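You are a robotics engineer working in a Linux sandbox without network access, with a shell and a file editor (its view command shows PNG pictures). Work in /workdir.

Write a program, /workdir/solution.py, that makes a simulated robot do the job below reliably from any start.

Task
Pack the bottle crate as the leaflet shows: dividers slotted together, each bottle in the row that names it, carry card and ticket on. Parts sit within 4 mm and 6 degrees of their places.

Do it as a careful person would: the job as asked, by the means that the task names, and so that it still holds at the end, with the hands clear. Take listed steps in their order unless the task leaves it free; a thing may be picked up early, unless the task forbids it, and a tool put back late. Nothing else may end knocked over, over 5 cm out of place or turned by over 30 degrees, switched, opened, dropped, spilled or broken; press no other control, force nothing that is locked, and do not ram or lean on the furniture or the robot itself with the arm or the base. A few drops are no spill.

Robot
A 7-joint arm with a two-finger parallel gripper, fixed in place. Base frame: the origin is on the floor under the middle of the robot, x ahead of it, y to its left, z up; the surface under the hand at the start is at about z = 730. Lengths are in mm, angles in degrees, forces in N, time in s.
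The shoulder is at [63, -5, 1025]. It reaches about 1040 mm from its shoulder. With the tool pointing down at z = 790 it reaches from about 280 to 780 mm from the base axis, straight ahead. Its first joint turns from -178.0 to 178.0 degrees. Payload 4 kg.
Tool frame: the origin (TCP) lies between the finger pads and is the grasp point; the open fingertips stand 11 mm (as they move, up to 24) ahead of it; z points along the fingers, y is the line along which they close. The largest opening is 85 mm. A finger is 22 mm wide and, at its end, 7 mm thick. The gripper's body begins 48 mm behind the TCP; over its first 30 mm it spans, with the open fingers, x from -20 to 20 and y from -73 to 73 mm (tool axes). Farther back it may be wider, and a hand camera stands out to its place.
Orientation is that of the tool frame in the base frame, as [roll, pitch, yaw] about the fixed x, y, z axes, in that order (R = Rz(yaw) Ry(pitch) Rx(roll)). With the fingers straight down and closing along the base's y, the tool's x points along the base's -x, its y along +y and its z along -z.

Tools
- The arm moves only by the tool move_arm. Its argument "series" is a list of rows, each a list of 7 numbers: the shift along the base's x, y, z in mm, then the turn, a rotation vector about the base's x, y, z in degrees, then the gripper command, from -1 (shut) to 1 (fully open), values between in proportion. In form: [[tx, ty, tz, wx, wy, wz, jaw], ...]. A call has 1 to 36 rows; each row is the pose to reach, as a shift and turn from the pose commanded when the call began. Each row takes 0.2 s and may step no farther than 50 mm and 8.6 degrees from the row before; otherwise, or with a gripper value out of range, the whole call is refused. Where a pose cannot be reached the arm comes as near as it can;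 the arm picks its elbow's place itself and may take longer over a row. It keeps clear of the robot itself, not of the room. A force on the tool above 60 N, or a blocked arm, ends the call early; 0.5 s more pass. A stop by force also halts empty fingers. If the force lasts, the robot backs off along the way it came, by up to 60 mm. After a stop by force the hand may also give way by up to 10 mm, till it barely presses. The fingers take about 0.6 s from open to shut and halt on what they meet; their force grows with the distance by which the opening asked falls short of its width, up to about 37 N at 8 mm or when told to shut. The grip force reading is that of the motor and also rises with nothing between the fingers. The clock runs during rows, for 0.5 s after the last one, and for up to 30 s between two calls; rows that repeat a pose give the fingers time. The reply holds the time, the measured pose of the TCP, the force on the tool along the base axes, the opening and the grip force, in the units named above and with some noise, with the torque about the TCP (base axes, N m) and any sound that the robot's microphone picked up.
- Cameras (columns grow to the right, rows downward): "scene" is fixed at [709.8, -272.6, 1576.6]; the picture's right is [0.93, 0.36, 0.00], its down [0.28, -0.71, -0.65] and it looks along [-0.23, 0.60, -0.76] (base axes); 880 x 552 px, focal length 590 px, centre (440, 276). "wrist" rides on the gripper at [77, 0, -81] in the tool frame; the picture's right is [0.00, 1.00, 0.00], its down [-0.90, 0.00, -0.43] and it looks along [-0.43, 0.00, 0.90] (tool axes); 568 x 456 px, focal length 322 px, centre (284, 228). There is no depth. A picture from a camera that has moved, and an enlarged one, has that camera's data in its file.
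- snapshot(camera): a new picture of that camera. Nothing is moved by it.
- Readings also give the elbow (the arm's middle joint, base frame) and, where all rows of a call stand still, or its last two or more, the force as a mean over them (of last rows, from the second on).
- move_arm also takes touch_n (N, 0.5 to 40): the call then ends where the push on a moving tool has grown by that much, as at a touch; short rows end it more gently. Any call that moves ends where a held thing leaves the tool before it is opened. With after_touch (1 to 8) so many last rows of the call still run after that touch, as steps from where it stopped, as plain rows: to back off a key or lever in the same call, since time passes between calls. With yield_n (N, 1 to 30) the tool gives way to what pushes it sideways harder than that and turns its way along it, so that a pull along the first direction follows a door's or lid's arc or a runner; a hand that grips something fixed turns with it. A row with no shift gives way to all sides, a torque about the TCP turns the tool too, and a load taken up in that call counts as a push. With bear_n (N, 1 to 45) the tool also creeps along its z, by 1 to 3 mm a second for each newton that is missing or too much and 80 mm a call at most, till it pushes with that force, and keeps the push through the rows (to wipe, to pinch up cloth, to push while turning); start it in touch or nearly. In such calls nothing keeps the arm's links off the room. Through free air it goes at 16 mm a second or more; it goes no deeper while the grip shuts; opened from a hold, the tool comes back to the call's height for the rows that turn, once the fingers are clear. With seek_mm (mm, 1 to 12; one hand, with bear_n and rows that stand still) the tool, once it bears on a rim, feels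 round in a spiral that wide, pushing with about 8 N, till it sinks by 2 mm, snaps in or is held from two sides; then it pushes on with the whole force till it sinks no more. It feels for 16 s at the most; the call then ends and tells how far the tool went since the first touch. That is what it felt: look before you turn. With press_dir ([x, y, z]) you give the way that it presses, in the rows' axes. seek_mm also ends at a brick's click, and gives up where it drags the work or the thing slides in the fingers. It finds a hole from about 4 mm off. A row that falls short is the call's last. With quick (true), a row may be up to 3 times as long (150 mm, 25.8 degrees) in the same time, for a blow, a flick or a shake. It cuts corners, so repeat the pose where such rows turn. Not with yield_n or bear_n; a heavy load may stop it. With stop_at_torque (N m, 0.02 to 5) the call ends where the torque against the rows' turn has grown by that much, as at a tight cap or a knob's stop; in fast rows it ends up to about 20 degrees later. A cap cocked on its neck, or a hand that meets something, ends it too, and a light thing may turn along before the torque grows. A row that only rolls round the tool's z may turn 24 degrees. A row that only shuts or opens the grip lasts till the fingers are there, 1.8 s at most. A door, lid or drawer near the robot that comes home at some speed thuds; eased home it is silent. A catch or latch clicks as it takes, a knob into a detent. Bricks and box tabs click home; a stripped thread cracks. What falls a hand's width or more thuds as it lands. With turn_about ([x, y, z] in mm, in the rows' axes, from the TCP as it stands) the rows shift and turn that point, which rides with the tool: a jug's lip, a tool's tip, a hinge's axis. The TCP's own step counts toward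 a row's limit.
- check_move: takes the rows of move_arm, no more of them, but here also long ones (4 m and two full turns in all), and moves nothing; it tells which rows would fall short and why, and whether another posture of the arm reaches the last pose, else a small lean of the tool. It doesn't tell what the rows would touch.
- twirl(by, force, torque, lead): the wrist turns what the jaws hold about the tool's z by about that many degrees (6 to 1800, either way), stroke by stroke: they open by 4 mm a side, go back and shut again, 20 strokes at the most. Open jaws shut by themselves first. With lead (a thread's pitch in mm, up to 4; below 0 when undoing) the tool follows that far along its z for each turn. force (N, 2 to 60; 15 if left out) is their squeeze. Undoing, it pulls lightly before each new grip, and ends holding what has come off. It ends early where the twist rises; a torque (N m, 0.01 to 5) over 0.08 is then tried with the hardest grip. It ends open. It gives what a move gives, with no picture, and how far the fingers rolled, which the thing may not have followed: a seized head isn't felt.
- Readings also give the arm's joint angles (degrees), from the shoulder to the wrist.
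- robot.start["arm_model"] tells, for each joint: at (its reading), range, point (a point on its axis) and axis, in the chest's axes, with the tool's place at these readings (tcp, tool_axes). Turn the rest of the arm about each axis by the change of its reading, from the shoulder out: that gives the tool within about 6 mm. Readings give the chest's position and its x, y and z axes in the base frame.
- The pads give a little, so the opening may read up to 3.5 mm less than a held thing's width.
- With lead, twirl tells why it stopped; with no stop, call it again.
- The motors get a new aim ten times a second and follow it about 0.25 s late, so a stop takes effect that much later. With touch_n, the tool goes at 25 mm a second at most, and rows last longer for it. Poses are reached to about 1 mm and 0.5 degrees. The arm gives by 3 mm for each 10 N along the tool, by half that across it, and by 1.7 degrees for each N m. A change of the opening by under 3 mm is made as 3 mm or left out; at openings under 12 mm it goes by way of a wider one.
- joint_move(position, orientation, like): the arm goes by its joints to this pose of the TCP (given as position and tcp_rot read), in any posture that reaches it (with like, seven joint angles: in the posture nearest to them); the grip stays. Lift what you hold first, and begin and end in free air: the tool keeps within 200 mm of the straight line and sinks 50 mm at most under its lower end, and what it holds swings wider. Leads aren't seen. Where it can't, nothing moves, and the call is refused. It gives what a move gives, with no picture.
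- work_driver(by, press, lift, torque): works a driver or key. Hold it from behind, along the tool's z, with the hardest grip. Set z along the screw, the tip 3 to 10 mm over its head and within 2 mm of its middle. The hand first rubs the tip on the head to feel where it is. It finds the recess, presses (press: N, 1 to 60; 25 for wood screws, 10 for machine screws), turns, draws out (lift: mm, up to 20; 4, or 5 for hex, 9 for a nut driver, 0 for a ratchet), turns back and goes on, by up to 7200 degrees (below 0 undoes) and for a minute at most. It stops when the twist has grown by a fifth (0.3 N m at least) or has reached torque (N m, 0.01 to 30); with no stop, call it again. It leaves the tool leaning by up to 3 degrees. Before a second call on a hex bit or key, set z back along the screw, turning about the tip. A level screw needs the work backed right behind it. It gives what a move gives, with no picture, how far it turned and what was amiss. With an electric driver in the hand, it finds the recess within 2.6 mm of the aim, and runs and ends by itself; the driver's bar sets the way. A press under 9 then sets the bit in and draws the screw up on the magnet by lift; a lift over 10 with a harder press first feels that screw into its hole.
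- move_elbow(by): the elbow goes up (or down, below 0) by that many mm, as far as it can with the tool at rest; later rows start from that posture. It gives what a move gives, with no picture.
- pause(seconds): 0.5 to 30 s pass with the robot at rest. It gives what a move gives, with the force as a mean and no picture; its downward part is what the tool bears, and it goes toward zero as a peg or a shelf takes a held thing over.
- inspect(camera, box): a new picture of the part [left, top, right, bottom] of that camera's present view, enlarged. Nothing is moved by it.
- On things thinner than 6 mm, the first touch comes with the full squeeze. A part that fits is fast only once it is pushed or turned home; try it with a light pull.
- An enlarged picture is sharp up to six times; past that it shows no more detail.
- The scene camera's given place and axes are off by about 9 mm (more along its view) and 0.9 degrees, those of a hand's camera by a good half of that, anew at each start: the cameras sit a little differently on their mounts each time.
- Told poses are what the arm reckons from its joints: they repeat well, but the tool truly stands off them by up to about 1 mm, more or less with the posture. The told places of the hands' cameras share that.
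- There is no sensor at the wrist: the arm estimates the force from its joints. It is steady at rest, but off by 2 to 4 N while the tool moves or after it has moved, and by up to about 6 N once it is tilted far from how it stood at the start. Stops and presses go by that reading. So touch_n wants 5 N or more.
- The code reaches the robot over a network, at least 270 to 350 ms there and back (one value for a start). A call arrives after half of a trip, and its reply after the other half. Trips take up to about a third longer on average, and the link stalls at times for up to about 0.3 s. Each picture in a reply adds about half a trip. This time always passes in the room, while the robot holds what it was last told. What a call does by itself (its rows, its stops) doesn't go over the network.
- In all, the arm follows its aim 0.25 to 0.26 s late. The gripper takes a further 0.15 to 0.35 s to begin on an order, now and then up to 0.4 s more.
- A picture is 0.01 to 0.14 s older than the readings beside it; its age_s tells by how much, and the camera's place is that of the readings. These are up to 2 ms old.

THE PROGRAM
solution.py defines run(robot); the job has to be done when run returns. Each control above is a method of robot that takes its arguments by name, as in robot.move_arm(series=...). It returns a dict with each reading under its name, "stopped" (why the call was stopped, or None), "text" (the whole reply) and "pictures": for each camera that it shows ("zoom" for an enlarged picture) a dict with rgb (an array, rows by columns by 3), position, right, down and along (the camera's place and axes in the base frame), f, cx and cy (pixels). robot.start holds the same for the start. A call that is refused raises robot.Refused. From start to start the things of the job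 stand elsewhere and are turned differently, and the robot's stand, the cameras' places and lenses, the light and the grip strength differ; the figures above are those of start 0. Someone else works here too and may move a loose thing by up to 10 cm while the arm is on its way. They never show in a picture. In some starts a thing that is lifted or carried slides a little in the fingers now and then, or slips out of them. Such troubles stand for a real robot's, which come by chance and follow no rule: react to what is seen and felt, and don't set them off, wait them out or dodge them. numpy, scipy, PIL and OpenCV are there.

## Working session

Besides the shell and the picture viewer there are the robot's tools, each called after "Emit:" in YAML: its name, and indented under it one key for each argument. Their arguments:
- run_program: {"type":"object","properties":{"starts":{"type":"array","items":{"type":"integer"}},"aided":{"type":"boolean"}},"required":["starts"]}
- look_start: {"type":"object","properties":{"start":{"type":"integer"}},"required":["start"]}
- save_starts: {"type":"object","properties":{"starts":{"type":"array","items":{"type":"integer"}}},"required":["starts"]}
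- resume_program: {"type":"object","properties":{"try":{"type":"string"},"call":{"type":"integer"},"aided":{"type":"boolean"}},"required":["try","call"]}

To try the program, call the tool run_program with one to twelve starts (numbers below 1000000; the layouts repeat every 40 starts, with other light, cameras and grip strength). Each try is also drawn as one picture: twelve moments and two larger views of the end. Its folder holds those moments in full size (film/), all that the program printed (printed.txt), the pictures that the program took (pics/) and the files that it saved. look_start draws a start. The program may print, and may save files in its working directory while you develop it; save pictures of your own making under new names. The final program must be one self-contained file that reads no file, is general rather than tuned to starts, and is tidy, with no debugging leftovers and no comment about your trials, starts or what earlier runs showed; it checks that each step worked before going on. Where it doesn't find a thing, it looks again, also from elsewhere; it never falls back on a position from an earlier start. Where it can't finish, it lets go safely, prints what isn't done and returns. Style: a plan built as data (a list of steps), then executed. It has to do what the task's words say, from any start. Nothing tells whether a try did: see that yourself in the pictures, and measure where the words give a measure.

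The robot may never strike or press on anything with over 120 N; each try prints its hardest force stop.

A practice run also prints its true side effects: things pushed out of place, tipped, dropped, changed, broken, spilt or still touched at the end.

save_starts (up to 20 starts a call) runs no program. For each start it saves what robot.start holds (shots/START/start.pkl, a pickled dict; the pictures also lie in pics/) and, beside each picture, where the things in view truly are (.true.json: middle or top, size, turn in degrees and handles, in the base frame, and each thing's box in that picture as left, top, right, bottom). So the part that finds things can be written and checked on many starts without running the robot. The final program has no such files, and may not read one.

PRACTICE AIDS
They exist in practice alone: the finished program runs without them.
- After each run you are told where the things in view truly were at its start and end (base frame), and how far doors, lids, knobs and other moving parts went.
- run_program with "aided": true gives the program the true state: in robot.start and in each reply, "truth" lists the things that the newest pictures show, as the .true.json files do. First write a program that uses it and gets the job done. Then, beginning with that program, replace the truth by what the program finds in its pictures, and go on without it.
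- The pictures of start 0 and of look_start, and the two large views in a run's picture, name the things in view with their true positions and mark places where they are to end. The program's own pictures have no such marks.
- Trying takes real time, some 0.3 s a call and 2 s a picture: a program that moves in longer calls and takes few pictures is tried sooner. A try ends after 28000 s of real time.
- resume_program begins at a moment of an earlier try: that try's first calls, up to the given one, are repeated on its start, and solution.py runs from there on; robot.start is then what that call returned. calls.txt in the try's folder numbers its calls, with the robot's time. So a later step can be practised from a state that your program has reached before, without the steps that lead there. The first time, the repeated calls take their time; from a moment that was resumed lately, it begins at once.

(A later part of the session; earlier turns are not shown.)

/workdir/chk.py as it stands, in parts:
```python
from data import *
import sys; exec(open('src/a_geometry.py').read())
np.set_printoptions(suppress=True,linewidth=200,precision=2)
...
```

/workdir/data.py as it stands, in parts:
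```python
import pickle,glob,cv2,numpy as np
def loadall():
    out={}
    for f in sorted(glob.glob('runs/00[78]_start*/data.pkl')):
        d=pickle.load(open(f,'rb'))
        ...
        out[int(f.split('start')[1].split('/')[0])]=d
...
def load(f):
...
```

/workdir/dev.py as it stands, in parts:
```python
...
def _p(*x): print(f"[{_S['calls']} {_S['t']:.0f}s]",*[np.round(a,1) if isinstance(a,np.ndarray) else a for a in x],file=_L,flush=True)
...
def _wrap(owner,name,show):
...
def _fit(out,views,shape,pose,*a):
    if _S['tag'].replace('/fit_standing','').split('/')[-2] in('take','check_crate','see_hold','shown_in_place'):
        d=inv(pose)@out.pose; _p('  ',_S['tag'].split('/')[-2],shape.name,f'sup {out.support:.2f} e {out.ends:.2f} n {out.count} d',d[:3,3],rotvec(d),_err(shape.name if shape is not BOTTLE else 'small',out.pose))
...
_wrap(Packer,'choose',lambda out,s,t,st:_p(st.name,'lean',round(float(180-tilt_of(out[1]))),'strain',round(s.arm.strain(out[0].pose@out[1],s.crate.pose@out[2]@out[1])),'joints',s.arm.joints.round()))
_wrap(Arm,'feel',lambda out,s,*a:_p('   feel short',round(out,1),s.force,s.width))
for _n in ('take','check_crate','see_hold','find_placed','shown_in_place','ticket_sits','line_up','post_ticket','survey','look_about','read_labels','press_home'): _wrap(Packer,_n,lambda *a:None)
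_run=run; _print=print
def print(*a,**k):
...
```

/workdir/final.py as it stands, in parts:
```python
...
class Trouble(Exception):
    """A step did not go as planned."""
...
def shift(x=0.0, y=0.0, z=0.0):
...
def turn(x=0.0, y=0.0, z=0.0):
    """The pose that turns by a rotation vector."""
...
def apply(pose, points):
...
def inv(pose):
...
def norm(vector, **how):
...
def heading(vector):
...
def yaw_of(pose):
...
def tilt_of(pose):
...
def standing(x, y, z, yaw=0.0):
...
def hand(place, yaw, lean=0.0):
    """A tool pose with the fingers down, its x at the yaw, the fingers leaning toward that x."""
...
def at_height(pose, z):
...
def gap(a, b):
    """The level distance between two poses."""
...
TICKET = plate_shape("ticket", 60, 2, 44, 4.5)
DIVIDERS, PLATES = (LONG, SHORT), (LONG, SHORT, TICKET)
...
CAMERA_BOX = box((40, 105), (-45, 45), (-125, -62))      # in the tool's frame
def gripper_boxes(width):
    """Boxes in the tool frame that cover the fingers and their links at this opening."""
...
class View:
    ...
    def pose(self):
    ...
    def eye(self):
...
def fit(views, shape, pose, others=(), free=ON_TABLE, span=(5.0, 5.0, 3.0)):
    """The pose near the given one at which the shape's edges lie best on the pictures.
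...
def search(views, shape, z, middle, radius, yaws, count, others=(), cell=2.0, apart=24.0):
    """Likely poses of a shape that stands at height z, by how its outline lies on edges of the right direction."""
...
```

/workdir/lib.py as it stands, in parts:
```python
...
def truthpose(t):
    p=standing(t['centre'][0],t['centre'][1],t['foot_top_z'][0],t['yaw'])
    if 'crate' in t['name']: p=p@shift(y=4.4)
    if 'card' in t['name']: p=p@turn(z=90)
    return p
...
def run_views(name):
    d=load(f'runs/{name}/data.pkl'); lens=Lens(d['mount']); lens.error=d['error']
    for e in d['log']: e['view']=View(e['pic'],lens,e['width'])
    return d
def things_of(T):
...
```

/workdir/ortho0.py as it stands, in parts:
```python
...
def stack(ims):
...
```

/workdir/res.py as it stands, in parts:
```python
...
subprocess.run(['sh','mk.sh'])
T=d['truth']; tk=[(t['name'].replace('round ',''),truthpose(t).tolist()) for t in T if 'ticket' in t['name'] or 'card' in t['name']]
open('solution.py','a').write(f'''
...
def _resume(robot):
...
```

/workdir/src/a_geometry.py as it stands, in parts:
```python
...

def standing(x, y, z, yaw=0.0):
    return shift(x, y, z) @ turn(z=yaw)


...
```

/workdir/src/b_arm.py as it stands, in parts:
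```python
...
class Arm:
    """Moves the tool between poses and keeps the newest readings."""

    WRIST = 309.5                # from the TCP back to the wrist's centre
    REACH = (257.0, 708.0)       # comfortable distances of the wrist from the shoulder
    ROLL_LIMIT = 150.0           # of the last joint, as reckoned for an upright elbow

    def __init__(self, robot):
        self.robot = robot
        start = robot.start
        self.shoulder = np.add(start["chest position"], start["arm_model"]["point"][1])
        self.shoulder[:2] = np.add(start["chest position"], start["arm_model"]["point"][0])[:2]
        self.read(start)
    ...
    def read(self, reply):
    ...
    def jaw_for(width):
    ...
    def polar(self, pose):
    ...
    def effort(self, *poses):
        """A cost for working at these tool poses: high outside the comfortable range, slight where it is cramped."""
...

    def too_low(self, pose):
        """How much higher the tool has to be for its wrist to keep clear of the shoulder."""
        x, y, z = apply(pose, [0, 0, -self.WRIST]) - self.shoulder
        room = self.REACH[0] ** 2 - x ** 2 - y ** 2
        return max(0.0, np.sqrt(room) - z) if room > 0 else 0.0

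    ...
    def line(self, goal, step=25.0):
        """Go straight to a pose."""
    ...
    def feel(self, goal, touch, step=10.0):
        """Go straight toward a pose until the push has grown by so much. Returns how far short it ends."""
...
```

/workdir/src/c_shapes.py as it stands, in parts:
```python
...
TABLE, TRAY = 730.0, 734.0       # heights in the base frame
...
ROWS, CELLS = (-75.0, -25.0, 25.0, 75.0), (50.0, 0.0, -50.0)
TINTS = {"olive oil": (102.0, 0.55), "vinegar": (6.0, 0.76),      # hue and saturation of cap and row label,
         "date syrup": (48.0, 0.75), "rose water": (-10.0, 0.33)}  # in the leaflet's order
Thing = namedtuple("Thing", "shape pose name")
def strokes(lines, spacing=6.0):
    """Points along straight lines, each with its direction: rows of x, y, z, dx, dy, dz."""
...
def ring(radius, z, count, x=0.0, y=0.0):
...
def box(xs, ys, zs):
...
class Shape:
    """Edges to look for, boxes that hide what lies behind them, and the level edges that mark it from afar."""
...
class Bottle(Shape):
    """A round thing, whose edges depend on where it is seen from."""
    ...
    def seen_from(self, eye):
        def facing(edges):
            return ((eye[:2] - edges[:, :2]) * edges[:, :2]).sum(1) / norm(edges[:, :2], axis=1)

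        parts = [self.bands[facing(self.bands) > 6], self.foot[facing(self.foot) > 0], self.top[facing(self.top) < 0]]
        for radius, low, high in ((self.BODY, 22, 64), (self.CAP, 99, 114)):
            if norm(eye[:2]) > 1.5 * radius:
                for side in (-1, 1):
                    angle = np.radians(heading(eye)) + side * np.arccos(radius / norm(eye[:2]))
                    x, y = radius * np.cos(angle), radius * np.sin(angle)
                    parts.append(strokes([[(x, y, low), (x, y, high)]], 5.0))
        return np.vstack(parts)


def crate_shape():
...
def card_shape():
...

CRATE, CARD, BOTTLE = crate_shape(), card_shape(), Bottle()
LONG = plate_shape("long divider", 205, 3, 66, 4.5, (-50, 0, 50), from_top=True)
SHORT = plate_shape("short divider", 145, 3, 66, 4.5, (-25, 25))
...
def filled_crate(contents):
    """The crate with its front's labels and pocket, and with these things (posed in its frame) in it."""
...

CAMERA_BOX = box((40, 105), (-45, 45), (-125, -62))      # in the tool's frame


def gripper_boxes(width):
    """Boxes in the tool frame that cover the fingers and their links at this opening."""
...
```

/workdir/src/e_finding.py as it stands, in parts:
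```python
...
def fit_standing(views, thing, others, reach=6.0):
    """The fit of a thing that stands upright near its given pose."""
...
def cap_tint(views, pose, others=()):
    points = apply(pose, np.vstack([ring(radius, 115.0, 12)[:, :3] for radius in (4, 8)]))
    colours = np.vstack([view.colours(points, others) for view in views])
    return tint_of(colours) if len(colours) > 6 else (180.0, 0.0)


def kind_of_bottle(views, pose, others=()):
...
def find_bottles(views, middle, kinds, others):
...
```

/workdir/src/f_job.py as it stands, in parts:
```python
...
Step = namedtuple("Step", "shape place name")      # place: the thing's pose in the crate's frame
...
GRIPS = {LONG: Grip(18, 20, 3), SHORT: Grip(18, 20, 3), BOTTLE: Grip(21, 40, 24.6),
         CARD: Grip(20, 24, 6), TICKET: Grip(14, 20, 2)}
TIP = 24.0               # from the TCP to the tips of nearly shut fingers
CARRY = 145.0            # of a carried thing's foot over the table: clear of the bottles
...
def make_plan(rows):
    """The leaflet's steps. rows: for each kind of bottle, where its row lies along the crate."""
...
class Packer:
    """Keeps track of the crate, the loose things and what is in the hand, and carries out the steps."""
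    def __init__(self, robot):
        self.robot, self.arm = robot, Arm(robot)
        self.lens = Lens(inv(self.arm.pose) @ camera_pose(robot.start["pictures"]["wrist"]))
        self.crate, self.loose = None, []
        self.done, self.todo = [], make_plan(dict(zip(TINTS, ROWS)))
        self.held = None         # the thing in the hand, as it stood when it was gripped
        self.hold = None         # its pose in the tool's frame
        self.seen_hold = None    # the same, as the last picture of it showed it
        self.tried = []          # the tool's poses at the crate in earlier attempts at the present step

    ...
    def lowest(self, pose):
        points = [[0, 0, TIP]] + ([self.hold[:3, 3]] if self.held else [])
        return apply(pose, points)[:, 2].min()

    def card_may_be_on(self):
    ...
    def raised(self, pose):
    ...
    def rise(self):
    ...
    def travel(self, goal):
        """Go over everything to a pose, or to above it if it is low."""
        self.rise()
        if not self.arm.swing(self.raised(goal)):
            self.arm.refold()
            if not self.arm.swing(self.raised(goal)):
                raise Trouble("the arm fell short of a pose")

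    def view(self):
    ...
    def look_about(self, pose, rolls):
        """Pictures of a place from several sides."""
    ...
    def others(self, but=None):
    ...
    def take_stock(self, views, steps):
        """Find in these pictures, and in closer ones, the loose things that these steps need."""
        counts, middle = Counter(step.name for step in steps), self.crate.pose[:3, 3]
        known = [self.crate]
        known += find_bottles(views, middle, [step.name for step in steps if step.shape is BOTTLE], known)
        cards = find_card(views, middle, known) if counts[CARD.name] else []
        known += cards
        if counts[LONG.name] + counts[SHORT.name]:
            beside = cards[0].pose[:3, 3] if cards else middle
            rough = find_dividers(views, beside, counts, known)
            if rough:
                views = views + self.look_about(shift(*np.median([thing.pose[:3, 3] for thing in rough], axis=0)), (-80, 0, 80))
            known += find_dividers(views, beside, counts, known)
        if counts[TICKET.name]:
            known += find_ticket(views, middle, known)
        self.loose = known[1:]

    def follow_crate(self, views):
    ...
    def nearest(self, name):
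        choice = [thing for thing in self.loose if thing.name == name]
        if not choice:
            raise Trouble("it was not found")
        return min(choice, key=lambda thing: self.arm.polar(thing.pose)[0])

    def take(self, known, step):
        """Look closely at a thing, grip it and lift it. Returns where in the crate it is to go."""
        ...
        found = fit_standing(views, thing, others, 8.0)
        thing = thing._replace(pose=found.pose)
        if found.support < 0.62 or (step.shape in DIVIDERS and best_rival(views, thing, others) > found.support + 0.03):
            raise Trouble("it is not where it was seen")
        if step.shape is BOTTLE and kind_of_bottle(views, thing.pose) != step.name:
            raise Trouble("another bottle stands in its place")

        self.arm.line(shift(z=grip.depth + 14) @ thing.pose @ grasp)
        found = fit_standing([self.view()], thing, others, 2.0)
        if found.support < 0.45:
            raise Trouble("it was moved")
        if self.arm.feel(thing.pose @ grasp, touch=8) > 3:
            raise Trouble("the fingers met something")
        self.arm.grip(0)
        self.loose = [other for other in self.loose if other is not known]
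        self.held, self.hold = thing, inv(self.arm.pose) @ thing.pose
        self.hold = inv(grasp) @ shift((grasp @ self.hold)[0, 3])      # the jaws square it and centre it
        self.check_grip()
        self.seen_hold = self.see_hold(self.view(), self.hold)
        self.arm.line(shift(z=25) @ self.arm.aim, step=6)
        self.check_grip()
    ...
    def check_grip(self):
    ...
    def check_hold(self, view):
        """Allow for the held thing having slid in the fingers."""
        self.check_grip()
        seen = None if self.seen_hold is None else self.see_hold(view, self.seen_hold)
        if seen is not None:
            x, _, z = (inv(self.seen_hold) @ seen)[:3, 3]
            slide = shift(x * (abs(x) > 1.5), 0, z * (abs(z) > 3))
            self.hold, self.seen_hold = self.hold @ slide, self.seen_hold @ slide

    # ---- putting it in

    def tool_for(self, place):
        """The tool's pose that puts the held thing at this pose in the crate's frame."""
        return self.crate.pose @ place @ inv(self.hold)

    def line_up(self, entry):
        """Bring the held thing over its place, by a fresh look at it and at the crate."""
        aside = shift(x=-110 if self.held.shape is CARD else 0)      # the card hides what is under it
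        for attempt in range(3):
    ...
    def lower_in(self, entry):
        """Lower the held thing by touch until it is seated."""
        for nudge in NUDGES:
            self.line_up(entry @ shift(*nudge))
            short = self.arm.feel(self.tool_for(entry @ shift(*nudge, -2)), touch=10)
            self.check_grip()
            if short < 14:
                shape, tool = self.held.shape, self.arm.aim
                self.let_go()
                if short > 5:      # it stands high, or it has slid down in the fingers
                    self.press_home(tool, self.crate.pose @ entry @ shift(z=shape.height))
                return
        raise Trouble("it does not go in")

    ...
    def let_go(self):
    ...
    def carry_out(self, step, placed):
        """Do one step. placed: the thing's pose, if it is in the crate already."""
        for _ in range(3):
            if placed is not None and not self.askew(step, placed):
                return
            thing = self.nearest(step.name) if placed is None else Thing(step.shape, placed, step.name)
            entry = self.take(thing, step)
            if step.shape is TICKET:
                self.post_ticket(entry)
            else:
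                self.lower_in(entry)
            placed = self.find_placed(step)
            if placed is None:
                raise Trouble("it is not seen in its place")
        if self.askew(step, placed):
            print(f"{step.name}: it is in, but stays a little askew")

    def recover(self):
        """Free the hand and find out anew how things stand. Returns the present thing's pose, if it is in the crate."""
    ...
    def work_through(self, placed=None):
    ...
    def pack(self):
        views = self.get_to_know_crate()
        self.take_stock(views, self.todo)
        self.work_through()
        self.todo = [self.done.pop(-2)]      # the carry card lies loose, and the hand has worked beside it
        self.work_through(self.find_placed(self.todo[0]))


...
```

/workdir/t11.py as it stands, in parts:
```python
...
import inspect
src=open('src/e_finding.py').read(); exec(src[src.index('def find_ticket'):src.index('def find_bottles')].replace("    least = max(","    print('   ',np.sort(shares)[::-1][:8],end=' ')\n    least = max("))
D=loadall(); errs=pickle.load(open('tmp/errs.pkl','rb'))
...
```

View /workdir/tmp/a.png

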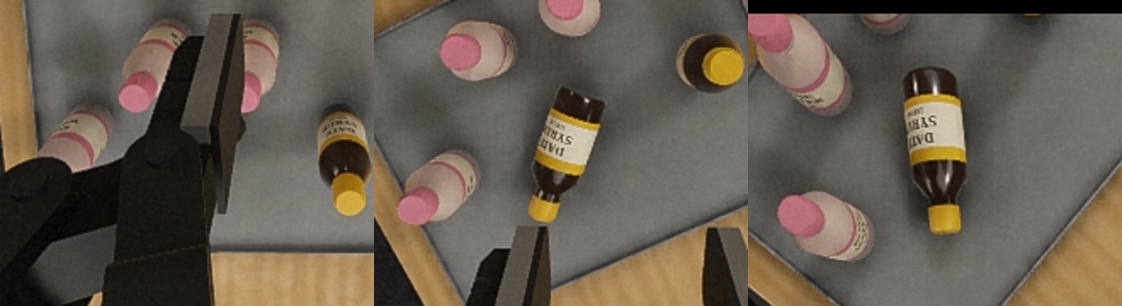

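```bash
cd /workdir && cp -r src src_v020 && python - <<'E'
p='src/c_shapes.py'; s=open(p).read()
s=s.replace('''        parts = [self.bands[facing(self.bands) > 6], self.foot[facing(self.foot) > 0], self.top[facing(self.top) < 0]]
''','''        parts = [self.bands[facing(self.bands) > 6], self.foot[facing(self.foot) > 0],
                 self.top[facing(self.top) * (eye[2] - self.height) < 0]]
''')
s=s.replace('''CRATE, CARD, BOTTLE = crate_shape(), card_shape(), Bottle()
''','''def fallen_shape():
    """What marks a bottle that lies along x, from afar."""
    lines = [[(a, s * radius, Bottle.BODY), (b, s * radius, Bottle.BODY)]
             for radius, a, b in ((Bottle.BODY, -52, 8), (Bottle.CAP, 40, 56)) for s in (-1, 1)]
    lines += [[(x, -y, z), (x, y, z)] for x, y, z in ((-33.6, 12, 42), (-1.3, 12, 42), (7.6, 12, 42), (39.5, 8, 32), (57, 8, 32))]
    return Shape("fallen bottle", 2 * Bottle.BODY, None, [], strokes(lines))


CRATE, CARD, BOTTLE, FALLEN = crate_shape(), card_shape(), Bottle(), fallen_shape()
LYING = shift(-58, 0, Bottle.BODY) @ turn(y=90)      # a bottle's pose in the frame of FALLEN
''')
s=s.replace('''CAMERA_BOX = box((40, 105), (-45, 45), (-125, -62))      # in the tool's frame
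''','''CAMERA_BOX = box((40, 105), (-45, 45), (-125, -62))      # in the tool's frame
WRIST_BOXES = [box((-42, 42), (-50, 50), (-150, -78)), box((-52, 52), (-52, 52), (-360, -150))]
LEAFLET = Shape("leaflet", 350.0, None, [box((-200, 200), (160, 400), (0, 350))], CRATE.outline)      # behind the crate
''')
s=s.rstrip('\n')+'''


def points_in(boxes, spacing=1000.0):
    """Points that fill these boxes; with a wide spacing, just their corners."""
    grids = [np.meshgrid(*[np.linspace(a, b, 2 + int((b - a) / spacing)) for a, b in corners.T]) for corners in boxes]
    return np.vstack([np.stack(grid, -1).reshape(-1, 3) for grid in grids])


class Relief:
    """How high things stand over each place of the table."""

    CELL, SIZE = 4.0, 600

    def __init__(self, things):
        self.heights = np.full((self.SIZE, self.SIZE), TRAY, np.float32)
        solids = [apply(pose, points_in([part])) for shape, pose, _ in things for part in shape.boxes]
        for corners in sorted(solids, key=lambda corners: corners[:, 2].max()):
            cv2.fillConvexPoly(self.heights, cv2.convexHull(self.cells(corners)), max(TRAY, corners[:, 2].max()))

    def cells(self, points):
        return np.clip(np.rint(points[:, :2] / self.CELL + self.SIZE / 2), 0, self.SIZE - 1).astype(np.int32)

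    def clearance(self, points):
        columns, rows = self.cells(points).T
        return (points[:, 2] - self.heights[rows, columns]).min()


'''
open(p,'w').write(s)

p='src/e_finding.py'; s=open(p).read()
s=s.rstrip('\n')+'''


def fit_fallen(views, pose, others):
    """The fit of a bottle that lies near this pose, maybe with one end on something."""
    level = fit(views, BOTTLE, pose, others, (1, 2, 3), (6.0, 7.0, 8.0))
    return fit(views, BOTTLE, level.pose, others, (0, 4, 1, 2, 3), (8.0, 10.0, 2.0, 2.0, 2.0))


def find_fallen(views, middle, kinds, others):
    guesses = search(views, FALLEN, TRAY, middle, 650, range(0, 360, 6), 16, others)
    found = []
    for seen in sorted((fit_fallen(views, pose @ LYING, others) for pose in guesses), key=lambda seen: -seen.support):
        kind = kind_of_bottle(views, seen.pose, others)
        new = all(gap(seen.pose @ inv(LYING), thing.pose @ inv(LYING)) > 35 for thing in found)
        if new and seen.support > 0.62 and seen.count > 60 and kind in kinds:
            found.append(Thing(BOTTLE, seen.pose, kind))
    return found


'''
s=s.replace('''    points = apply(pose, np.vstack([ring(radius, 115.0, 12)[:, :3] for radius in (4, 8)]))
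''','''    rings = [ring(4, 115.0, 12), ring(8, 115.0, 12)] if tilt_of(pose) < 30 else [ring(5, z, 12, x=-7) for z in (103, 109)]
    points = apply(pose, np.vstack(rings)[:, :3])
''')
open(p,'w').write(s)
E
cat > t23.py <<'E'
from lib import *
d=run_views('019_start16')
S=[e for e in d['log'] if 'survey' in e['tag'] and e['call']>251]
groups=[S[i:i+7] for i in range(0,len(S),7)]
crate=Thing(filled_crate(make_plan(dict(zip(TINTS,ROWS)))[:12]),d['crate'],'crate')
for g in groups[:4]:
    views=[e['view'] for e in g]; t=time.time()
    known=[crate]; known+=find_bottles(views,crate.pose[:3,3],['date syrup']*2+['rose water']*3,known)
    guesses=search(views,FALLEN,TRAY,crate.pose[:3,3],650,range(0,360,6),16,known)
    for p in guesses[:16]:
        f=fit_fallen(views,p@LYING,known); 
        if f.support>0.45: print('  ',p[:2,3],round(yaw_of(p)),round(f.support,2),f.count,apply(f.pose,[0,0,58]),round(tilt_of(f.pose)),np.round(cap_tint(views,f.pose,known),2))
    print(len(known),[(x.name,apply(x.pose,[0,0,58])) for x in find_fallen(views,crate.pose[:3,3],list(TINTS),known)],time.time()-t)
E
python t23.py
```

```text
   [537.47 128.55] -90 0.97 188 [537.15 128.88 755.66] 90 [44.52  0.82]
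   [535.47 164.55] 96 0.61 196 [536.69 161.48 754.18] 96 [34.29  0.09]
   [923.47  22.55] -48 0.56 97 [919.66  20.14 757.96] 88 [30.    0.29]
   [903.47  42.55] 132 0.47 97 [907.78  40.06 749.29] 94 [42.5   0.82]
   [889.47  58.55] 132 0.45 97 [891.59  55.65 748.96] 91 [34.67  0.54]
   [431.47 596.55] -42 0.6 116 [431.27 597.88 761.  ] 94 [34.94  0.58]
   [859.47  52.55] -138 0.46 100 [857.02  48.38 764.17] 92 [43.57  0.77]
   [949.47  -5.45] -48 0.59 58 [949.39 -12.73 767.82] 74 [180.   0.]
   [ 831.47 -203.45] -42 0.49 157 [ 830.73 -204.9   758.25] 91 [-15.     0.12]
   [597.47 448.55] -42 0.51 209 [596.77 451.46 752.05] 90 [35.29  0.32]
5 [('date syrup', array([537.15, 128.88, 755.66]))] 13.412691593170166
   [537.47 130.55] -90 0.98 188 [537.29 129.09 755.71] 91 [44.57  0.83]
   [535.47 164.55] 96 0.57 201 [537.14 163.59 755.99] 90 [34.29  0.08]
   [921.47  24.55] -48 0.56 97 [921.68  20.42 755.54] 89 [30.    0.25]
   [903.47  42.55] 138 0.48 97 [903.95  38.53 754.06] 92 [43.08  0.78]
   [ 805.47 -175.45] -42 0.48 197 [ 805.15 -174.77  759.16] 98 [34.29  0.19]
   [425.47 586.55] -30 0.52 108 [423.94 585.69 757.92] 92 [35.56  0.6 ]
   [ 839.47 -137.45] -42 0.47 145 [ 837.39 -135.73  759.77] 93 [30.    0.09]
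   [809.47   2.55] 48 0.48 98 [813.62  -0.93 753.31] 90 [41.96  0.74]
   [859.47  52.55] -138 0.48 100 [855.24  48.28 768.77] 97 [43.25  0.76]
   [949.47  -5.45] -48 0.59 63 [949.35 -11.23 761.94] 82 [180.   0.]
5 [('date syrup', array([537.29, 129.09, 755.71]))] 12.516556024551392
   [537.47 128.55] -90 0.98 186 [537.47 128.87 755.57] 90 [44.6   0.81]
   [535.47 164.55] 96 0.58 196 [537.   162.5  755.04] 93 [35.14  0.08]
   [923.47  22.55] -48 0.51 97 [918.66  20.05 759.86] 85 [25.    0.23]
   [425.47 588.55] -30 0.54 106 [423.86 586.91 756.77] 94 [33.66  0.55]
   [951.47  -5.45] -48 0.47 68 [952.64 -10.81 757.32] 83 [180.   0.]
   [ 803.47 -173.45] -42 0.45 192 [ 801.18 -176.95  761.76] 98 [30.   0.2]
   [ 837.47 -137.45] -42 0.45 163 [ 835.22 -139.98  757.64] 94 [40.    0.91]
   [861.47  52.55] -138 0.47 97 [854.23  49.88 766.63] 94 [44.04  0.76]
   [537.47 180.55] 90 0.54 175 [535.79 177.71 755.04] 93 [42.86  0.07]
   [813.47   6.55] -138 0.59 100 [815.97   3.54 757.7 ] 92 [-15.     0.05]
4 [('date syrup', array([537.47, 128.87, 755.57]))] 13.905057668685913
   [537.47 128.55] -90 0.98 188 [537.31 128.75 755.11] 90 [44.91  0.83]
   [535.47 164.55] 96 0.53 203 [536.83 163.02 754.74] 92 [33.33  0.08]
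   [921.47  22.55] -48 0.52 97 [919.12  20.46 757.34] 89 [0.  0.3]
   [ 837.47 -137.45] -42 0.52 160 [ 833.38 -139.34  759.09] 94 [39.63  0.91]
   [425.47 588.55] -30 0.58 109 [425.96 587.98 754.43] 89 [42.31  0.65]
   [859.47  52.55] -138 0.56 100 [855.48  47.86 766.62] 92 [43.26  0.77]
   [949.47  -5.45] -48 0.52 69 [952.8  -12.48 757.43] 89 [180.   0.]
   [809.47   2.55] 48 0.51 98 [813.    -1.9  753.14] 91 [43.08  0.75]
   [ 803.47 -105.45] 138 0.45 154 [ 801.02 -105.38  757.22] 91 [30.83  0.56]
   [ 833.47 -203.45] -42 0.52 147 [ 834.22 -209.65  760.29] 88 [35.   0.3]
4 [('date syrup', array([537.31, 128.75, 755.11]))] 12.475911855697632
```

```bash
cd /workdir && python - <<'E'
p='src/e_finding.py'; s=open(p).read()
s=s.replace("seen.support > 0.62 and seen.count > 60","seen.support > 0.72 and seen.count > 60")
open(p,'w').write(s)

p='src/b_arm.py'; s=open(p).read()
s=s.replace('''    WRIST = 309.5                # from the TCP back to the wrist's centre
''','''    UPPER, FORE = 420.8, 314.4   # from the shoulder to the elbow, and from there to the wrist's centre
    WRIST = 309.5                # from the TCP back to the wrist's centre
''')
s=s.replace('''    def too_low(self, pose):''','''    def wrist_strain(self, pose):
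        """For a tool that is far from upright: how many degrees the wrist's joints lie outside their easy range."""
        wrist = apply(pose, [0, 0, -self.WRIST]) - self.shoulder
        stretch = norm(wrist)
        bend = np.arccos(np.clip((stretch ** 2 + self.FORE ** 2 - self.UPPER ** 2) / (2 * stretch * self.FORE), -1, 1))
        x, y, z = (inv(turn(z=heading(wrist)) @ turn(y=np.degrees(np.arccos(wrist[2] / stretch) + bend))) @ pose)[:3, :3]
        fifth, sixth, seventh = heading([x[2], y[2]]), np.degrees(np.arccos(z[2])), heading([z[0], -z[1]])
        return max(0.0, abs(fifth) - 110, sixth - 105, 15 - sixth, abs(seventh) - self.ROLL_LIMIT)

    def too_low(self, pose):''')
open(p,'w').write(s)

p='src/f_job.py'; s=open(p).read()
s=s.replace('''        self.crate, self.loose = None, []
''','''        self.crate, self.loose = None, []
        self.spots = []          # where the bottles stood at first
''')
s=s.replace('''        points = [[0, 0, TIP]] + ([self.hold[:3, 3]] if self.held else [])
        return apply(pose, points)[:, 2].min()
''','''        points = [[[0, 0, TIP]], points_in([CAMERA_BOX] + WRIST_BOXES)]
        if self.held:
            points.append(apply(self.hold, points_in(self.held.shape.boxes)))
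        return apply(pose, np.vstack(points))[:, 2].min()
''')
s=s.replace('''        self.loose = known[1:]
''','''        missing = [kind for kind in TINTS if counts[kind] > sum(thing.name == kind for thing in known)]
        self.loose = known[1:] + (find_fallen(views, middle, missing, known) if missing else [])
''')
s=s.replace('''        return min(choice, key=lambda thing: self.arm.polar(thing.pose)[0])
''','''        return min(choice, key=lambda thing: (tilt_of(thing.pose) > 30, self.arm.polar(thing.pose)[0]))
''')
s=s.replace('''        found = fit_standing([self.view()], thing, others, 2.0)
        if found.support < 0.45:
            raise Trouble("it was moved")
        if self.arm.feel(thing.pose @ grasp, touch=8) > 3:
''','''        if fit_standing([self.view()], thing, others, 2.0).support < 0.45:
            raise Trouble("it was moved")
        self.pick_up(known, thing, grasp)
        return entry

    def pick_up(self, known, thing, grasp):
        """From just above a thing: go down, grip it and lift it."""
        if self.arm.feel(thing.pose @ grasp, touch=8) > 3:
''')
s=s.replace('''        self.rise()
        self.check_grip()
        return entry
''','''        self.rise()
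        self.check_grip()
''')
s=s.replace('''    # ---- putting it in
''','''    # ---- standing a fallen bottle up

    def choose_righting(self, bottle, known):
        """How to grip a lying bottle's cap, and where to stand it, so that the hand is clear of everything.

        Returns the tool's pose in the bottle's frame and the bottle's new pose.
        """
        relief = Relief(self.others(known) + [Thing(LEAFLET, self.crate.pose, "")])
        fingers = points_in(gripper_boxes(GRIPS[BOTTLE].opening), 14.0)
        body = points_in([CAMERA_BOX] + WRIST_BOXES, 16.0)

        def cost(tool):
            room = min(relief.clearance(apply(tool, fingers)) + 12, relief.clearance(apply(tool, body)))
            return (10 * max(0.0, 16 - room) + max(0.0, 40 - room) / 2 + self.arm.effort(tool, shift(z=CARRY) @ tool)
                    + 3 * max(self.arm.wrist_strain(tool), self.arm.wrist_strain(shift(z=CARRY) @ tool)))

        spots = [spot for spot in self.spots if relief.clearance(apply(spot, ring(32, 1, 16)[:, :3])) > 0]
        options = []
        for (yaw, side), lean in itertools.product(((0, 1), (180, -1)), range(40, 91, 10)):
            grasp = hand((0, 0, 106), yaw, side * lean) @ shift(z=10 - TIP)
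            first = cost(bottle.pose @ grasp) + abs(lean - 45)
            for goal in (spot @ turn(z=angle) for spot in spots for angle in range(0, 360, 20)):
                options.append((first + cost(goal @ grasp), grasp, goal))
        worst, grasp, goal = min(options, key=lambda option: option[0], default=(np.inf, None, None))
        self.dbg = worst
        if worst > 200:
            raise Trouble("there is no room to stand it up")
        return grasp, goal

    def stand_up(self, known):
        """Set a fallen bottle on its foot, where another has stood. Returns it."""
        views = self.look_about(known.pose @ shift(z=70), (-70, 0, 70))
        found = fit_fallen(views, known.pose, self.others(known))
        if found.support < 0.62:
            raise Trouble("it does not lie where it was seen")
        bottle = known._replace(pose=found.pose)
        grasp, goal = self.choose_righting(bottle, known)
        self.arm.jaw = self.arm.jaw_for(GRIPS[BOTTLE].opening)
        self.travel(bottle.pose @ grasp)
        self.arm.line(shift(z=35) @ bottle.pose @ grasp)
        self.pick_up(known, bottle, grasp)
        self.arm.line(at_height(self.arm.aim, self.raised(goal @ grasp)[2, 3] + 10))
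        self.travel(goal @ inv(self.hold))
        self.check_hold(self.view())
        self.arm.feel(shift(z=-6) @ goal @ inv(self.hold), touch=8)
        self.let_go()
        self.loose.append(known._replace(pose=goal))
        return self.loose[-1]

    # ---- putting it in
''')
s=s.replace('''            entry = self.take(thing, step)
''','''            entry = self.take(self.stand_up(thing) if tilt_of(thing.pose) > 30 else thing, step)
''')
s=s.replace('''        self.take_stock(views, self.todo)
        self.work_through()
''','''        self.take_stock(views, self.todo)
        self.spots = [thing.pose for thing in self.loose if thing.shape is BOTTLE]
        self.work_through()
''')
open(p,'w').write(s)
E
cat > t24.py <<'E'
from lib import *
import pickle,sys
rng=np.random.default_rng(int(sys.argv[1]))
class R: pass
runs=sorted(glob.glob('runs/019*')+glob.glob('runs/020*'))
N=int(sys.argv[2]); res=[]
cache={}
for it in range(N):
    r=runs[rng.integers(len(runs))]
    if r not in cache:
        d=pickle.load(open(r+'/data.pkl','rb')); T={}
        for e in [dict(truth=d['truth'])]+d['log']:
            for t in e['truth'] or []:
                if t['foot_top_z'][0]==734 and t['tilt']==0 and not any(norm(np.subtract(k,t['centre']))<15 for k in T): T[tuple(t['centre'])]=t
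        cache[r]=(d['start'],d['crate'],things_of(T.values()))
    st,crate,things=cache[r]
    s=Packer.__new__(Packer); rb=R(); rb.start=st; s.arm=Arm(rb); s.held=None
    B=[t._replace(pose=shift(*t.pose[:3,3]),name=[k for k in TINTS if k in t.name][0]) for t in things if t.shape is BOTTLE]
    B.sort(key=lambda t:(list(TINTS).index(t.name),s.arm.polar(t.pose)[0]))
    k=rng.integers(len(B)); s.spots=[b.pose for b in B]
    s.done=make_plan(dict(zip(TINTS,ROWS)))[:5+k]; s.crate=Thing(filled_crate(s.done),crate,'crate')
    s.loose=B[k+1:]+[t for t in things if t.shape in (CARD,TICKET)]
    rel=Relief(s.others())
    for _ in range(500):
        u=rng.random()*0.7; c=B[k].pose[:3,3]*(1-u)+crate[:3,3]*u+rng.normal(0,40,3)
        p=standing(c[0],c[1],734,rng.random()*360)@LYING
        if rel.clearance(apply(p,points_in(BOTTLE.boxes,8)))>0 and s.arm.polar(p)[0]>260: break
    else: continue
    known=Thing(BOTTLE,p,'x'); t=time.time()
    try:
        g,goal=s.choose_righting(known,known); o=f'lean {180-tilt_of(g):.0f} yaw {yaw_of(g):.0f}'
    except Trouble: o='none'
    res.append(s.dbg); print(r[5:],k,len(B),round(s.dbg),o,round(time.time()-t,1))
print(np.mean(np.array(res)<200),np.mean(np.array(res)<80))
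E
python t24.py 0 40
```

```text
020_start50 5 8 787 none 0.3
020_start42 4 8 25 lean 60 yaw 0 0.3
019_start2 6 8 57 lean 80 yaw 180 0.3
019_start11 2 8 984 none 0.3
019_start16 4 8 40 lean 70 yaw 0 0.3
020_start50 5 8 3247 none 0.3
019_start5 3 8 660 none 0.2
020_start48 7 8 268 none 0.3
020_start41 7 8 25 lean 60 yaw 0 0.4
019_start0 3 8 15 lean 50 yaw 180 0.2
019_start15 4 8 25 lean 60 yaw 0 0.4
020_start53 7 8 15 lean 50 yaw 180 0.4
020_start53 7 8 34 lean 70 yaw 0 0.4
019_start12 0 8 63 lean 80 yaw 0 0.3
020_start47 6 8 105 lean 80 yaw 180 0.3
020_start44 2 8 3263 none 0.2
020_start46 3 8 43 lean 80 yaw 0 0.3
020_start42 6 8 199 lean 80 yaw 180 0.4
020_start42 3 8 37 lean 70 yaw 180 0.3
019_start12 6 8 205 none 0.3
019_start12 5 8 42 lean 70 yaw 180 0.3
019_start16 1 8 805 none 0.2
019_start0 6 8 37 lean 70 yaw 180 0.3
020_start53 0 8 585 none 0.3
019_start18 6 8 276 none 0.3
019_start5 5 8 25 lean 60 yaw 0 0.2
019_start11 6 8 23 lean 50 yaw 180 0.3
020_start42 7 8 15 lean 50 yaw 180 0.4
020_start44 4 8 181 lean 60 yaw 180 0.2
020_start46 3 8 545 none 0.3
020_start47 6 8 27 lean 60 yaw 0 0.3
020_start43 6 8 25 lean 60 yaw 180 0.4
020_start54 1 8 848 none 0.2
020_start44 5 8 37 lean 70 yaw 180 0.3
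019_start18 6 8 25 lean 60 yaw 0 0.3
020_start49 5 8 927 none 0.4
020_start53 3 8 37 lean 70 yaw 180 0.3
019_start15 5 8 51 lean 70 yaw 180 0.4
020_start43 1 8 968 none 0.3
020_start41 0 8 147 lean 80 yaw 0 0.1
0.65 0.55
```

```bash
cd /workdir && python - <<'E'
s=open('t24.py').read()
s=s.replace('''    B=[t._replace(pose=shift(*t.pose[:3,3]),name=[k for k in TINTS if k in t.name][0]) for t in things if t.shape is BOTTLE]
''','''    import re
    line=[l for l in open(r+'/log.txt') if '] stock' in l][0]
    B=[Thing(BOTTLE,shift(int(x),int(y),734),[k for k in TINTS if k[:4]==n[:4]][0]) for n,x,y in re.findall(r'(olive|vineg|date |rose )\\((-?\\d+),(-?\\d+)\\)',line)]
''')
s=s.replace("round(s.dbg),o,","round(s.dbg),np.round(s.dbg2),o,")
open('t24.py','w').write(s)
p='src/f_job.py'; s=open(p).read()
s=s.replace("        self.dbg = worst\n","        self.dbg = worst; self.dbg2=[cost(bottle.pose @ grasp), cost(goal @ grasp), min(cost(bottle.pose @ hand((0, 0, 106), yaw, side * lean) @ shift(z=10 - TIP)) for (yaw, side), lean in itertools.product(((0, 1), (180, -1)), range(40, 121, 10)))]\n")
open(p,'w').write(s)
E
python t24.py 0 50
```

```text
020_start50 7 12 43 [8. 0. 7.] lean 80 yaw 0 0.4
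020_start42 7 12 57 [ 8. 14.  7.] lean 80 yaw 180 0.5
020_start47 10 12 32 [17.  0.  7.] lean 60 yaw 0 0.5
019_start11 1 12 796 [781.   0. 781.] none 0.3
019_start11 4 12 1183 [1127.   10. 1116.] none 0.4
020_start50 11 12 226 [ 11. 170.   8.] none 0.5
019_start19 2 12 3606 [3542.   19. 3542.] none 0.3
020_start53 11 12 616 [571.   0. 571.] none 0.6
019_start12 1 12 856 [831.   0. 773.] none 0.5
020_start42 3 12 25 [10.  0.  7.] lean 60 yaw 0 0.5
019_start0 3 12 826 [781.   0. 773.] none 0.3
020_start46 4 12 3246 [3196.    5.  565.] none 0.4
020_start46 11 12 189 [140.  14.   7.] lean 80 yaw 180 0.6
020_start53 3 12 99 [49. 15. 37.] lean 80 yaw 0 0.4
020_start50 5 12 654 [582.  27. 188.] none 0.3
019_start0 9 12 962 [917.   0. 917.] none 0.5
020_start43 8 12 310 [265.   0.   8.] none 0.5
020_start57 1 12 857 [781.  31. 711.] none 0.3
019_start15 3 12 469 [420.  14. 420.] none 0.4
019_start11 10 12 1302 [1253.   14.  938.] none 0.5
019_start12 3 12 37 [9. 3. 7.] lean 70 yaw 180 0.5
019_start0 3 12 63 [14. 14.  7.] lean 80 yaw 180 0.3
020_start46 7 12 292 [287.   0. 287.] none 0.5
020_start46 7 12 32 [17.  0.  7.] lean 60 yaw 180 0.5
020_start44 10 12 325 [276.  14.   8.] none 0.6
020_start47 1 12 1132 [917. 170. 869.] none 0.5
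020_start50 2 12 877 [821.  20. 821.] none 0.2
019_start2 5 12 521 [479.   7. 479.] none 0.5
020_start48 9 12 25 [10.  0.  7.] lean 60 yaw 0 0.4
020_start46 10 12 616 [571.   0. 515.] none 0.6
020_start47 8 12 625 [571.   9. 571.] none 0.6
020_start48 2 12 3602 [3542.   15. 3542.] none 0.4
020_start44 3 12 660 [611.  14. 611.] none 0.3
020_start42 8 12 222 [  7. 170.   7.] none 0.6
020_start42 7 12 81 [36.  0.  8.] lean 90 yaw 29 0.5
019_start5 11 12 2830 [2785.    0.  764.] none 0.6
020_start44 7 12 15 [10.  0.  7.] lean 50 yaw 180 0.5
019_start0 2 12 816 [788.   3. 773.] none 0.3
019_start11 5 12 660 [611.  14. 571.] none 0.5
019_start19 3 12 42 [9. 8. 7.] lean 70 yaw 0 0.3
019_start0 10 12 826 [781.   0. 291.] none 0.5
020_start50 6 12 15 [10.  0. 10.] lean 40 yaw 180 0.4
020_start53 0 12 847 [781.  21. 633.] none 0.4
020_start57 5 12 458 [430.   3. 430.] none 0.5
019_start16 8 12 25 [10.  0.  7.] lean 60 yaw 0 0.5
020_start50 2 12 3752 [3680.   27. 3580.] none 0.2
019_start13 6 12 222 [  7. 170.   7.] none 0.6
019_start11 1 12 836 [781.  10. 305.] none 0.3
020_start41 8 12 34 [9. 0. 7.] lean 70 yaw 0 0.5
020_start49 7 12 624 [579.   0. 400.] none 0.5
0.32 0.26
```

```bash
cd /workdir && cat > t24.py <<'E'
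from lib import *
import pickle,sys,re
rng=np.random.default_rng(int(sys.argv[1]))
class R: pass
runs=sorted(glob.glob('runs/019*')+glob.glob('runs/020*'))
N=int(sys.argv[2]); res=[]
cache={}
for it in range(N):
    r=runs[rng.integers(len(runs))]
    if r not in cache:
        d=pickle.load(open(r+'/data.pkl','rb'))
        cache[r]=(d['start'],d['crate'],things_of(d['truth']))
    st,crate,things=cache[r]
    s=Packer.__new__(Packer); rb=R(); rb.start=st; s.arm=Arm(rb); s.held=None
    line=[l for l in open(r+'/log.txt') if '] stock' in l][0]
    B=[Thing(BOTTLE,shift(int(x),int(y),734),[k for k in TINTS if k[:4]==n[:4]][0]) for n,x,y in re.findall(r'(olive|vineg|date |rose )\((-?\d+),(-?\d+)\)',line)]
    B.sort(key=lambda t:(list(TINTS).index(t.name),s.arm.polar(t.pose)[0]))
    k=rng.integers(len(B)); s.spots=[b.pose for b in B]+[t.pose for t in things if t.shape in DIVIDERS]
    s.done=make_plan(dict(zip(TINTS,ROWS)))[:5+k]; s.crate=Thing(filled_crate(s.done),crate,'crate')
    s.loose=B[k+1:]+[t for t in things if t.shape in (CARD,TICKET)]
    rel=Relief(s.others())
    for _ in range(500):
        u=rng.random()*0.6; c=B[k].pose[:3,3]*(1-u)+crate[:3,3]*u+rng.normal(0,45,3)
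        p=standing(c[0],c[1],734,rng.random()*360)@LYING
        if rel.clearance(apply(p,points_in(BOTTLE.boxes,8)))>0 and s.arm.polar(p)[0]>260: break
    else: continue
    known=Thing(BOTTLE,p,'x'); t=time.time(); o='none'
    for n in range(5):
        try:
            g,goal=s.choose_righting(known,known); o=f'lean {180-tilt_of(g):.0f} yaw {yaw_of(g):.0f}'; break
        except Trouble:
            bs=[b for b in s.loose if b.shape is BOTTLE and gap(b.pose,p@shift(z=120))<190]
            if not bs: break
            b=min(bs,key=lambda b:gap(b.pose,p@shift(z=120))); s.loose=[x for x in s.loose if x is not b]
    cp=apply(inv(crate),apply(p,[[0,0,0],[0,0,106]]))[:,:2]
    res.append((s.dbg,n)); 
    if s.dbg>120: print(r[5:],k,n,round(s.dbg),np.round(s.dbg2),o,cp.round().tolist())
res=np.array(res); print([np.mean((res[:,0]<200)&(res[:,1]<=n)) for n in range(5)])
E
python t24.py 0 70
```

```text
019_start11 4 2 616 [571.   0. 571.] none [[224.0, -92.0], [140.0, -28.0]]
020_start53 11 0 616 [571.   0. 179.] none [[217.0, -111.0], [174.0, -13.0]]
020_start41 3 0 322 [277.   0. 212.] none [[94.0, -109.0], [-10.0, -130.0]]
020_start42 5 2 500 [452.   3. 112.] none [[260.0, 205.0], [360.0, 238.0]]
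019_start12 8 0 4504 [4459.    0. 3468.] none [[272.0, 120.0], [235.0, 219.0]]
019_start15 1 4 984 [938.  11. 917.] none [[152.0, -90.0], [139.0, 15.0]]
019_start12 8 1 2211 [2206.    0. 2206.] none [[173.0, 82.0], [250.0, 155.0]]
020_start44 5 0 133 [89.  9. 89.] lean 80 yaw 0 [[335.0, 47.0], [325.0, 153.0]]
020_start41 4 2 960 [911.  14. 911.] none [[149.0, 17.0], [124.0, -86.0]]
019_start2 1 4 3245 [3196.    4. 3126.] none [[130.0, 37.0], [204.0, 113.0]]
019_start5 8 2 3587 [3542.    0. 3542.] none [[97.0, 108.0], [196.0, 147.0]]
020_start41 3 1 132 [83. 14.  7.] lean 80 yaw 180 [[244.0, -143.0], [160.0, -78.0]]
020_start49 4 0 198 [183.   0. 183.] lean 60 yaw 180 [[257.0, -138.0], [166.0, -193.0]]
019_start15 1 4 639 [571.  23. 571.] none [[158.0, 87.0], [154.0, -19.0]]
019_start0 2 2 532 [497.   0. 497.] none [[124.0, 199.0], [98.0, 97.0]]
019_start0 7 3 2830 [2785.    0.  680.] none [[179.0, 12.0], [142.0, 112.0]]
019_start19 10 1 962 [917.   0. 843.] none [[199.0, -107.0], [141.0, -18.0]]
020_start49 8 0 186 [141.   0.   8.] lean 90 yaw 29 [[218.0, 32.0], [324.0, 42.0]]
020_start44 2 3 779 [735.   9. 732.] none [[124.0, 198.0], [127.0, 92.0]]
019_start19 5 2 619 [574.   0.  10.] none [[396.0, 77.0], [330.0, 159.0]]
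019_start2 3 2 194 [144.  14.   7.] lean 80 yaw 180 [[172.0, -70.0], [276.0, -52.0]]
020_start54 10 0 359 [314.   0.   8.] none [[160.0, -90.0], [99.0, -176.0]]
019_start0 8 2 706 [491. 170. 491.] none [[369.0, 217.0], [278.0, 163.0]]
020_start53 3 1 629 [587.   7.  10.] none [[192.0, -176.0], [94.0, -138.0]]
019_start13 0 4 629 [571.  13. 571.] none [[160.0, -105.0], [157.0, 1.0]]
019_start11 11 0 1005 [791. 170. 791.] none [[134.0, -30.0], [154.0, 74.0]]
020_start54 3 2 215 [159.  11.  68.] none [[125.0, -85.0], [125.0, -191.0]]
[np.float64(0.34285714285714286), np.float64(0.5142857142857142), np.float64(0.6285714285714286), np.float64(0.6857142857142857), np.float64(0.6857142857142857)]
```

```bash
cd /workdir && python - <<'E'
p='src/f_job.py'; s=open(p).read()
a=s.index("    # ---- standing a fallen bottle up"); b=s.index("    # ---- putting it in")
s=s[:a]+'''    # ---- standing a fallen bottle up

    def free_spots(self):
        relief = Relief(self.others())
        return [spot for spot in self.spots if relief.clearance(apply(spot, ring(30, 1, 16)[:, :3])) > 0]

    def choose_righting(self, bottle, known):
        """How to grip a lying bottle's cap, and where to stand it, so that the hand is clear of everything.

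        Returns the tool's pose in the bottle's frame and the bottle's new pose; None if there is no room.
        """
        relief = Relief(self.others(known) + [Thing(LEAFLET, self.crate.pose, LEAFLET.name)])
        fingers = points_in(gripper_boxes(GRIPS[BOTTLE].opening), 14.0)
        body = points_in([CAMERA_BOX] + WRIST_BOXES, 16.0)

        def cost(tool):
            room = min(relief.clearance(apply(tool, fingers)) + 12, relief.clearance(apply(tool, body)))
            ends = (tool, shift(z=CARRY) @ tool)
            return (25 * max(0.0, 16 - room) + max(0.0, 40 - room) / 2
                    + self.arm.effort(*ends) + 3 * max(map(self.arm.wrist_strain, ends)))

        goals = [spot @ turn(z=yaw) for spot in self.free_spots() for yaw in range(0, 360, 20)]
        options = [(200.0, None)]
        for (yaw, side), lean in itertools.product(((0, 1), (180, -1)), range(40, 91, 10)):
            grasp = hand((0, 0, 106), yaw, side * lean) @ shift(z=10 - TIP)
            first = cost(bottle.pose @ grasp) + abs(lean - 45)
            options += [(first + cost(goal @ grasp), (grasp, goal)) for goal in goals]
        return min(options, key=lambda option: option[0])[1]

    def set_down(self, place):
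        """Stand the held bottle on a free spot."""
        self.travel(place @ inv(self.hold))
        self.check_hold(self.view())
        self.arm.feel(shift(z=-6) @ place @ inv(self.hold), touch=8)
        self.loose.append(self.held._replace(pose=place))
        self.let_go()

    def make_room(self, fallen):
        """Move the standing bottle that is most in the way of a fallen one's cap to a free spot."""
        cap = fallen.pose @ shift(z=120)
        near = [thing for thing in self.loose if thing.shape is BOTTLE and not lies(thing.pose) and gap(thing.pose, cap) < 190]
        spots = [spot for spot in self.free_spots() if gap(spot, cap) > 200]
        if not near or not spots:
            raise Trouble("there is no room to stand it up")
        thing = min(near, key=lambda thing: gap(thing.pose, cap))
        spot = min(spots, key=lambda spot: abs(self.arm.polar(spot)[0] - 500))
        self.set_down(self.crate.pose @ self.take(thing, Step(BOTTLE, inv(self.crate.pose) @ spot, thing.name)))

    def stand_up(self, known):
        """Set a fallen bottle on its foot, where another thing has stood. Returns it."""
        while self.choose_righting(known, known) is None:
            self.make_room(known)
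        found = fit_fallen(self.look_about(known.pose @ shift(z=70), (-70, 0, 70)), known.pose, self.others(known))
        bottle = known._replace(pose=found.pose)
        way = self.choose_righting(bottle, known)
        if found.support < 0.62 or way is None:
            raise Trouble("it does not lie where it was seen")
        grasp, place = way
        self.arm.jaw = self.arm.jaw_for(GRIPS[BOTTLE].opening)
        self.travel(bottle.pose @ grasp)
        self.arm.line(shift(z=35) @ bottle.pose @ grasp)
        self.pick_up(known, bottle, grasp)
        self.arm.line(at_height(self.arm.aim, self.raised(place @ grasp)[2, 3] + 10))
        self.set_down(place)
        return self.loose[-1]

'''+s[b:]
s=s.replace("key=lambda thing: (tilt_of(thing.pose) > 30, self.arm.polar","key=lambda thing: (lies(thing.pose), self.arm.polar")
s=s.replace("if tilt_of(thing.pose) > 30 else thing","if lies(thing.pose) else thing")
s=s.replace("self.spots = [thing.pose for thing in self.loose if thing.shape is BOTTLE]","self.spots = [thing.pose for thing in self.loose if thing.shape is BOTTLE or thing.shape in DIVIDERS]")
s=s.replace("self.spots = []          # where the bottles stood at first","self.spots = []          # where the bottles and dividers stood at first")
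# slides
s=s.replace('''            if short < 14:
''','''            if short < GRIPS[self.held.shape].depth + (-2 if self.held.shape is CARD else 4):
''')
open(p,'w').write(s)
p='src/a_geometry.py'; s=open(p).read()
s=s.replace('''def standing(''','''def lies(pose):
    return tilt_of(pose) > 30


def standing(''')
open(p,'w').write(s)
p='src/e_finding.py'; s=open(p).read()
s=s.replace('''    rings = [ring(4, 115.0, 12), ring(8, 115.0, 12)] if tilt_of(pose) < 30 else [ring(5, z, 12, x=-7) for z in (103, 109)]
''','''    rings = [ring(5, z, 12, x=-7) for z in (103, 109)] if lies(pose) else [ring(radius, 115, 12) for radius in (4, 8)]
''')
open(p,'w').write(s)
s=open('res.py').read()
s=s.replace("T=d['truth'];","import re\nline=[l for l in open(f'runs/{run}/log.txt') if '] stock' in l][0]\nspots=[(int(x),int(y)) for n,x,y in re.findall(r'(olive|vineg|date |rose |long |short)\\((-?\\d+),(-?\\d+)\\)',line)]\nT=d['truth'];")
s=s.replace("    return s\n","    s.spots=[shift(x,y,734) for x,y in {spots}]\n    return s\n")
open('res.py','w').write(s)
s=open('dev.py').read()
s=s.replace("_wrap(Arm,'feel'","_wrap(Packer,'choose_righting',lambda out,s,b,k:_p('righting',apply(b.pose,[0,0,58]),round(tilt_of(b.pose)),out and (round(180-tilt_of(out[0])),round(yaw_of(out[0])),out[1][:3,3].round(),round(yaw_of(out[1])))))\n_wrap(Packer,'pick_up',lambda out,s,*a:_p('   picked',s.arm.joints.round(),s.arm.width))\n_wrap(Packer,'let_go',lambda out,s,*a:_p('   let go',s.arm.joints.round()))\n_wrap(Arm,'feel'")
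s=s.replace("in('take','check_crate','see_hold','shown_in_place')","in('take','check_crate','see_hold','shown_in_place','stand_up')").replace("'press_home'):","'press_home','stand_up','set_down'):")
open('dev.py','w').write(s)
E
cat > b4.py <<'E'
def _run(robot):
    s=_resume(robot); s.arm.jaw=s.arm.jaw_for(36)
    s.recover()
    k=[t for t in s.loose if lies(t.pose)][0]
    t=s.stand_up(k); s.view()
    s.loose=[x for x in s.loose if x.name!=t.name or x is t]
    s.carry_out(s.todo[0],None)
E
python res.py 019_start16 12 b4.py
```

```text
1513 solution.py
```

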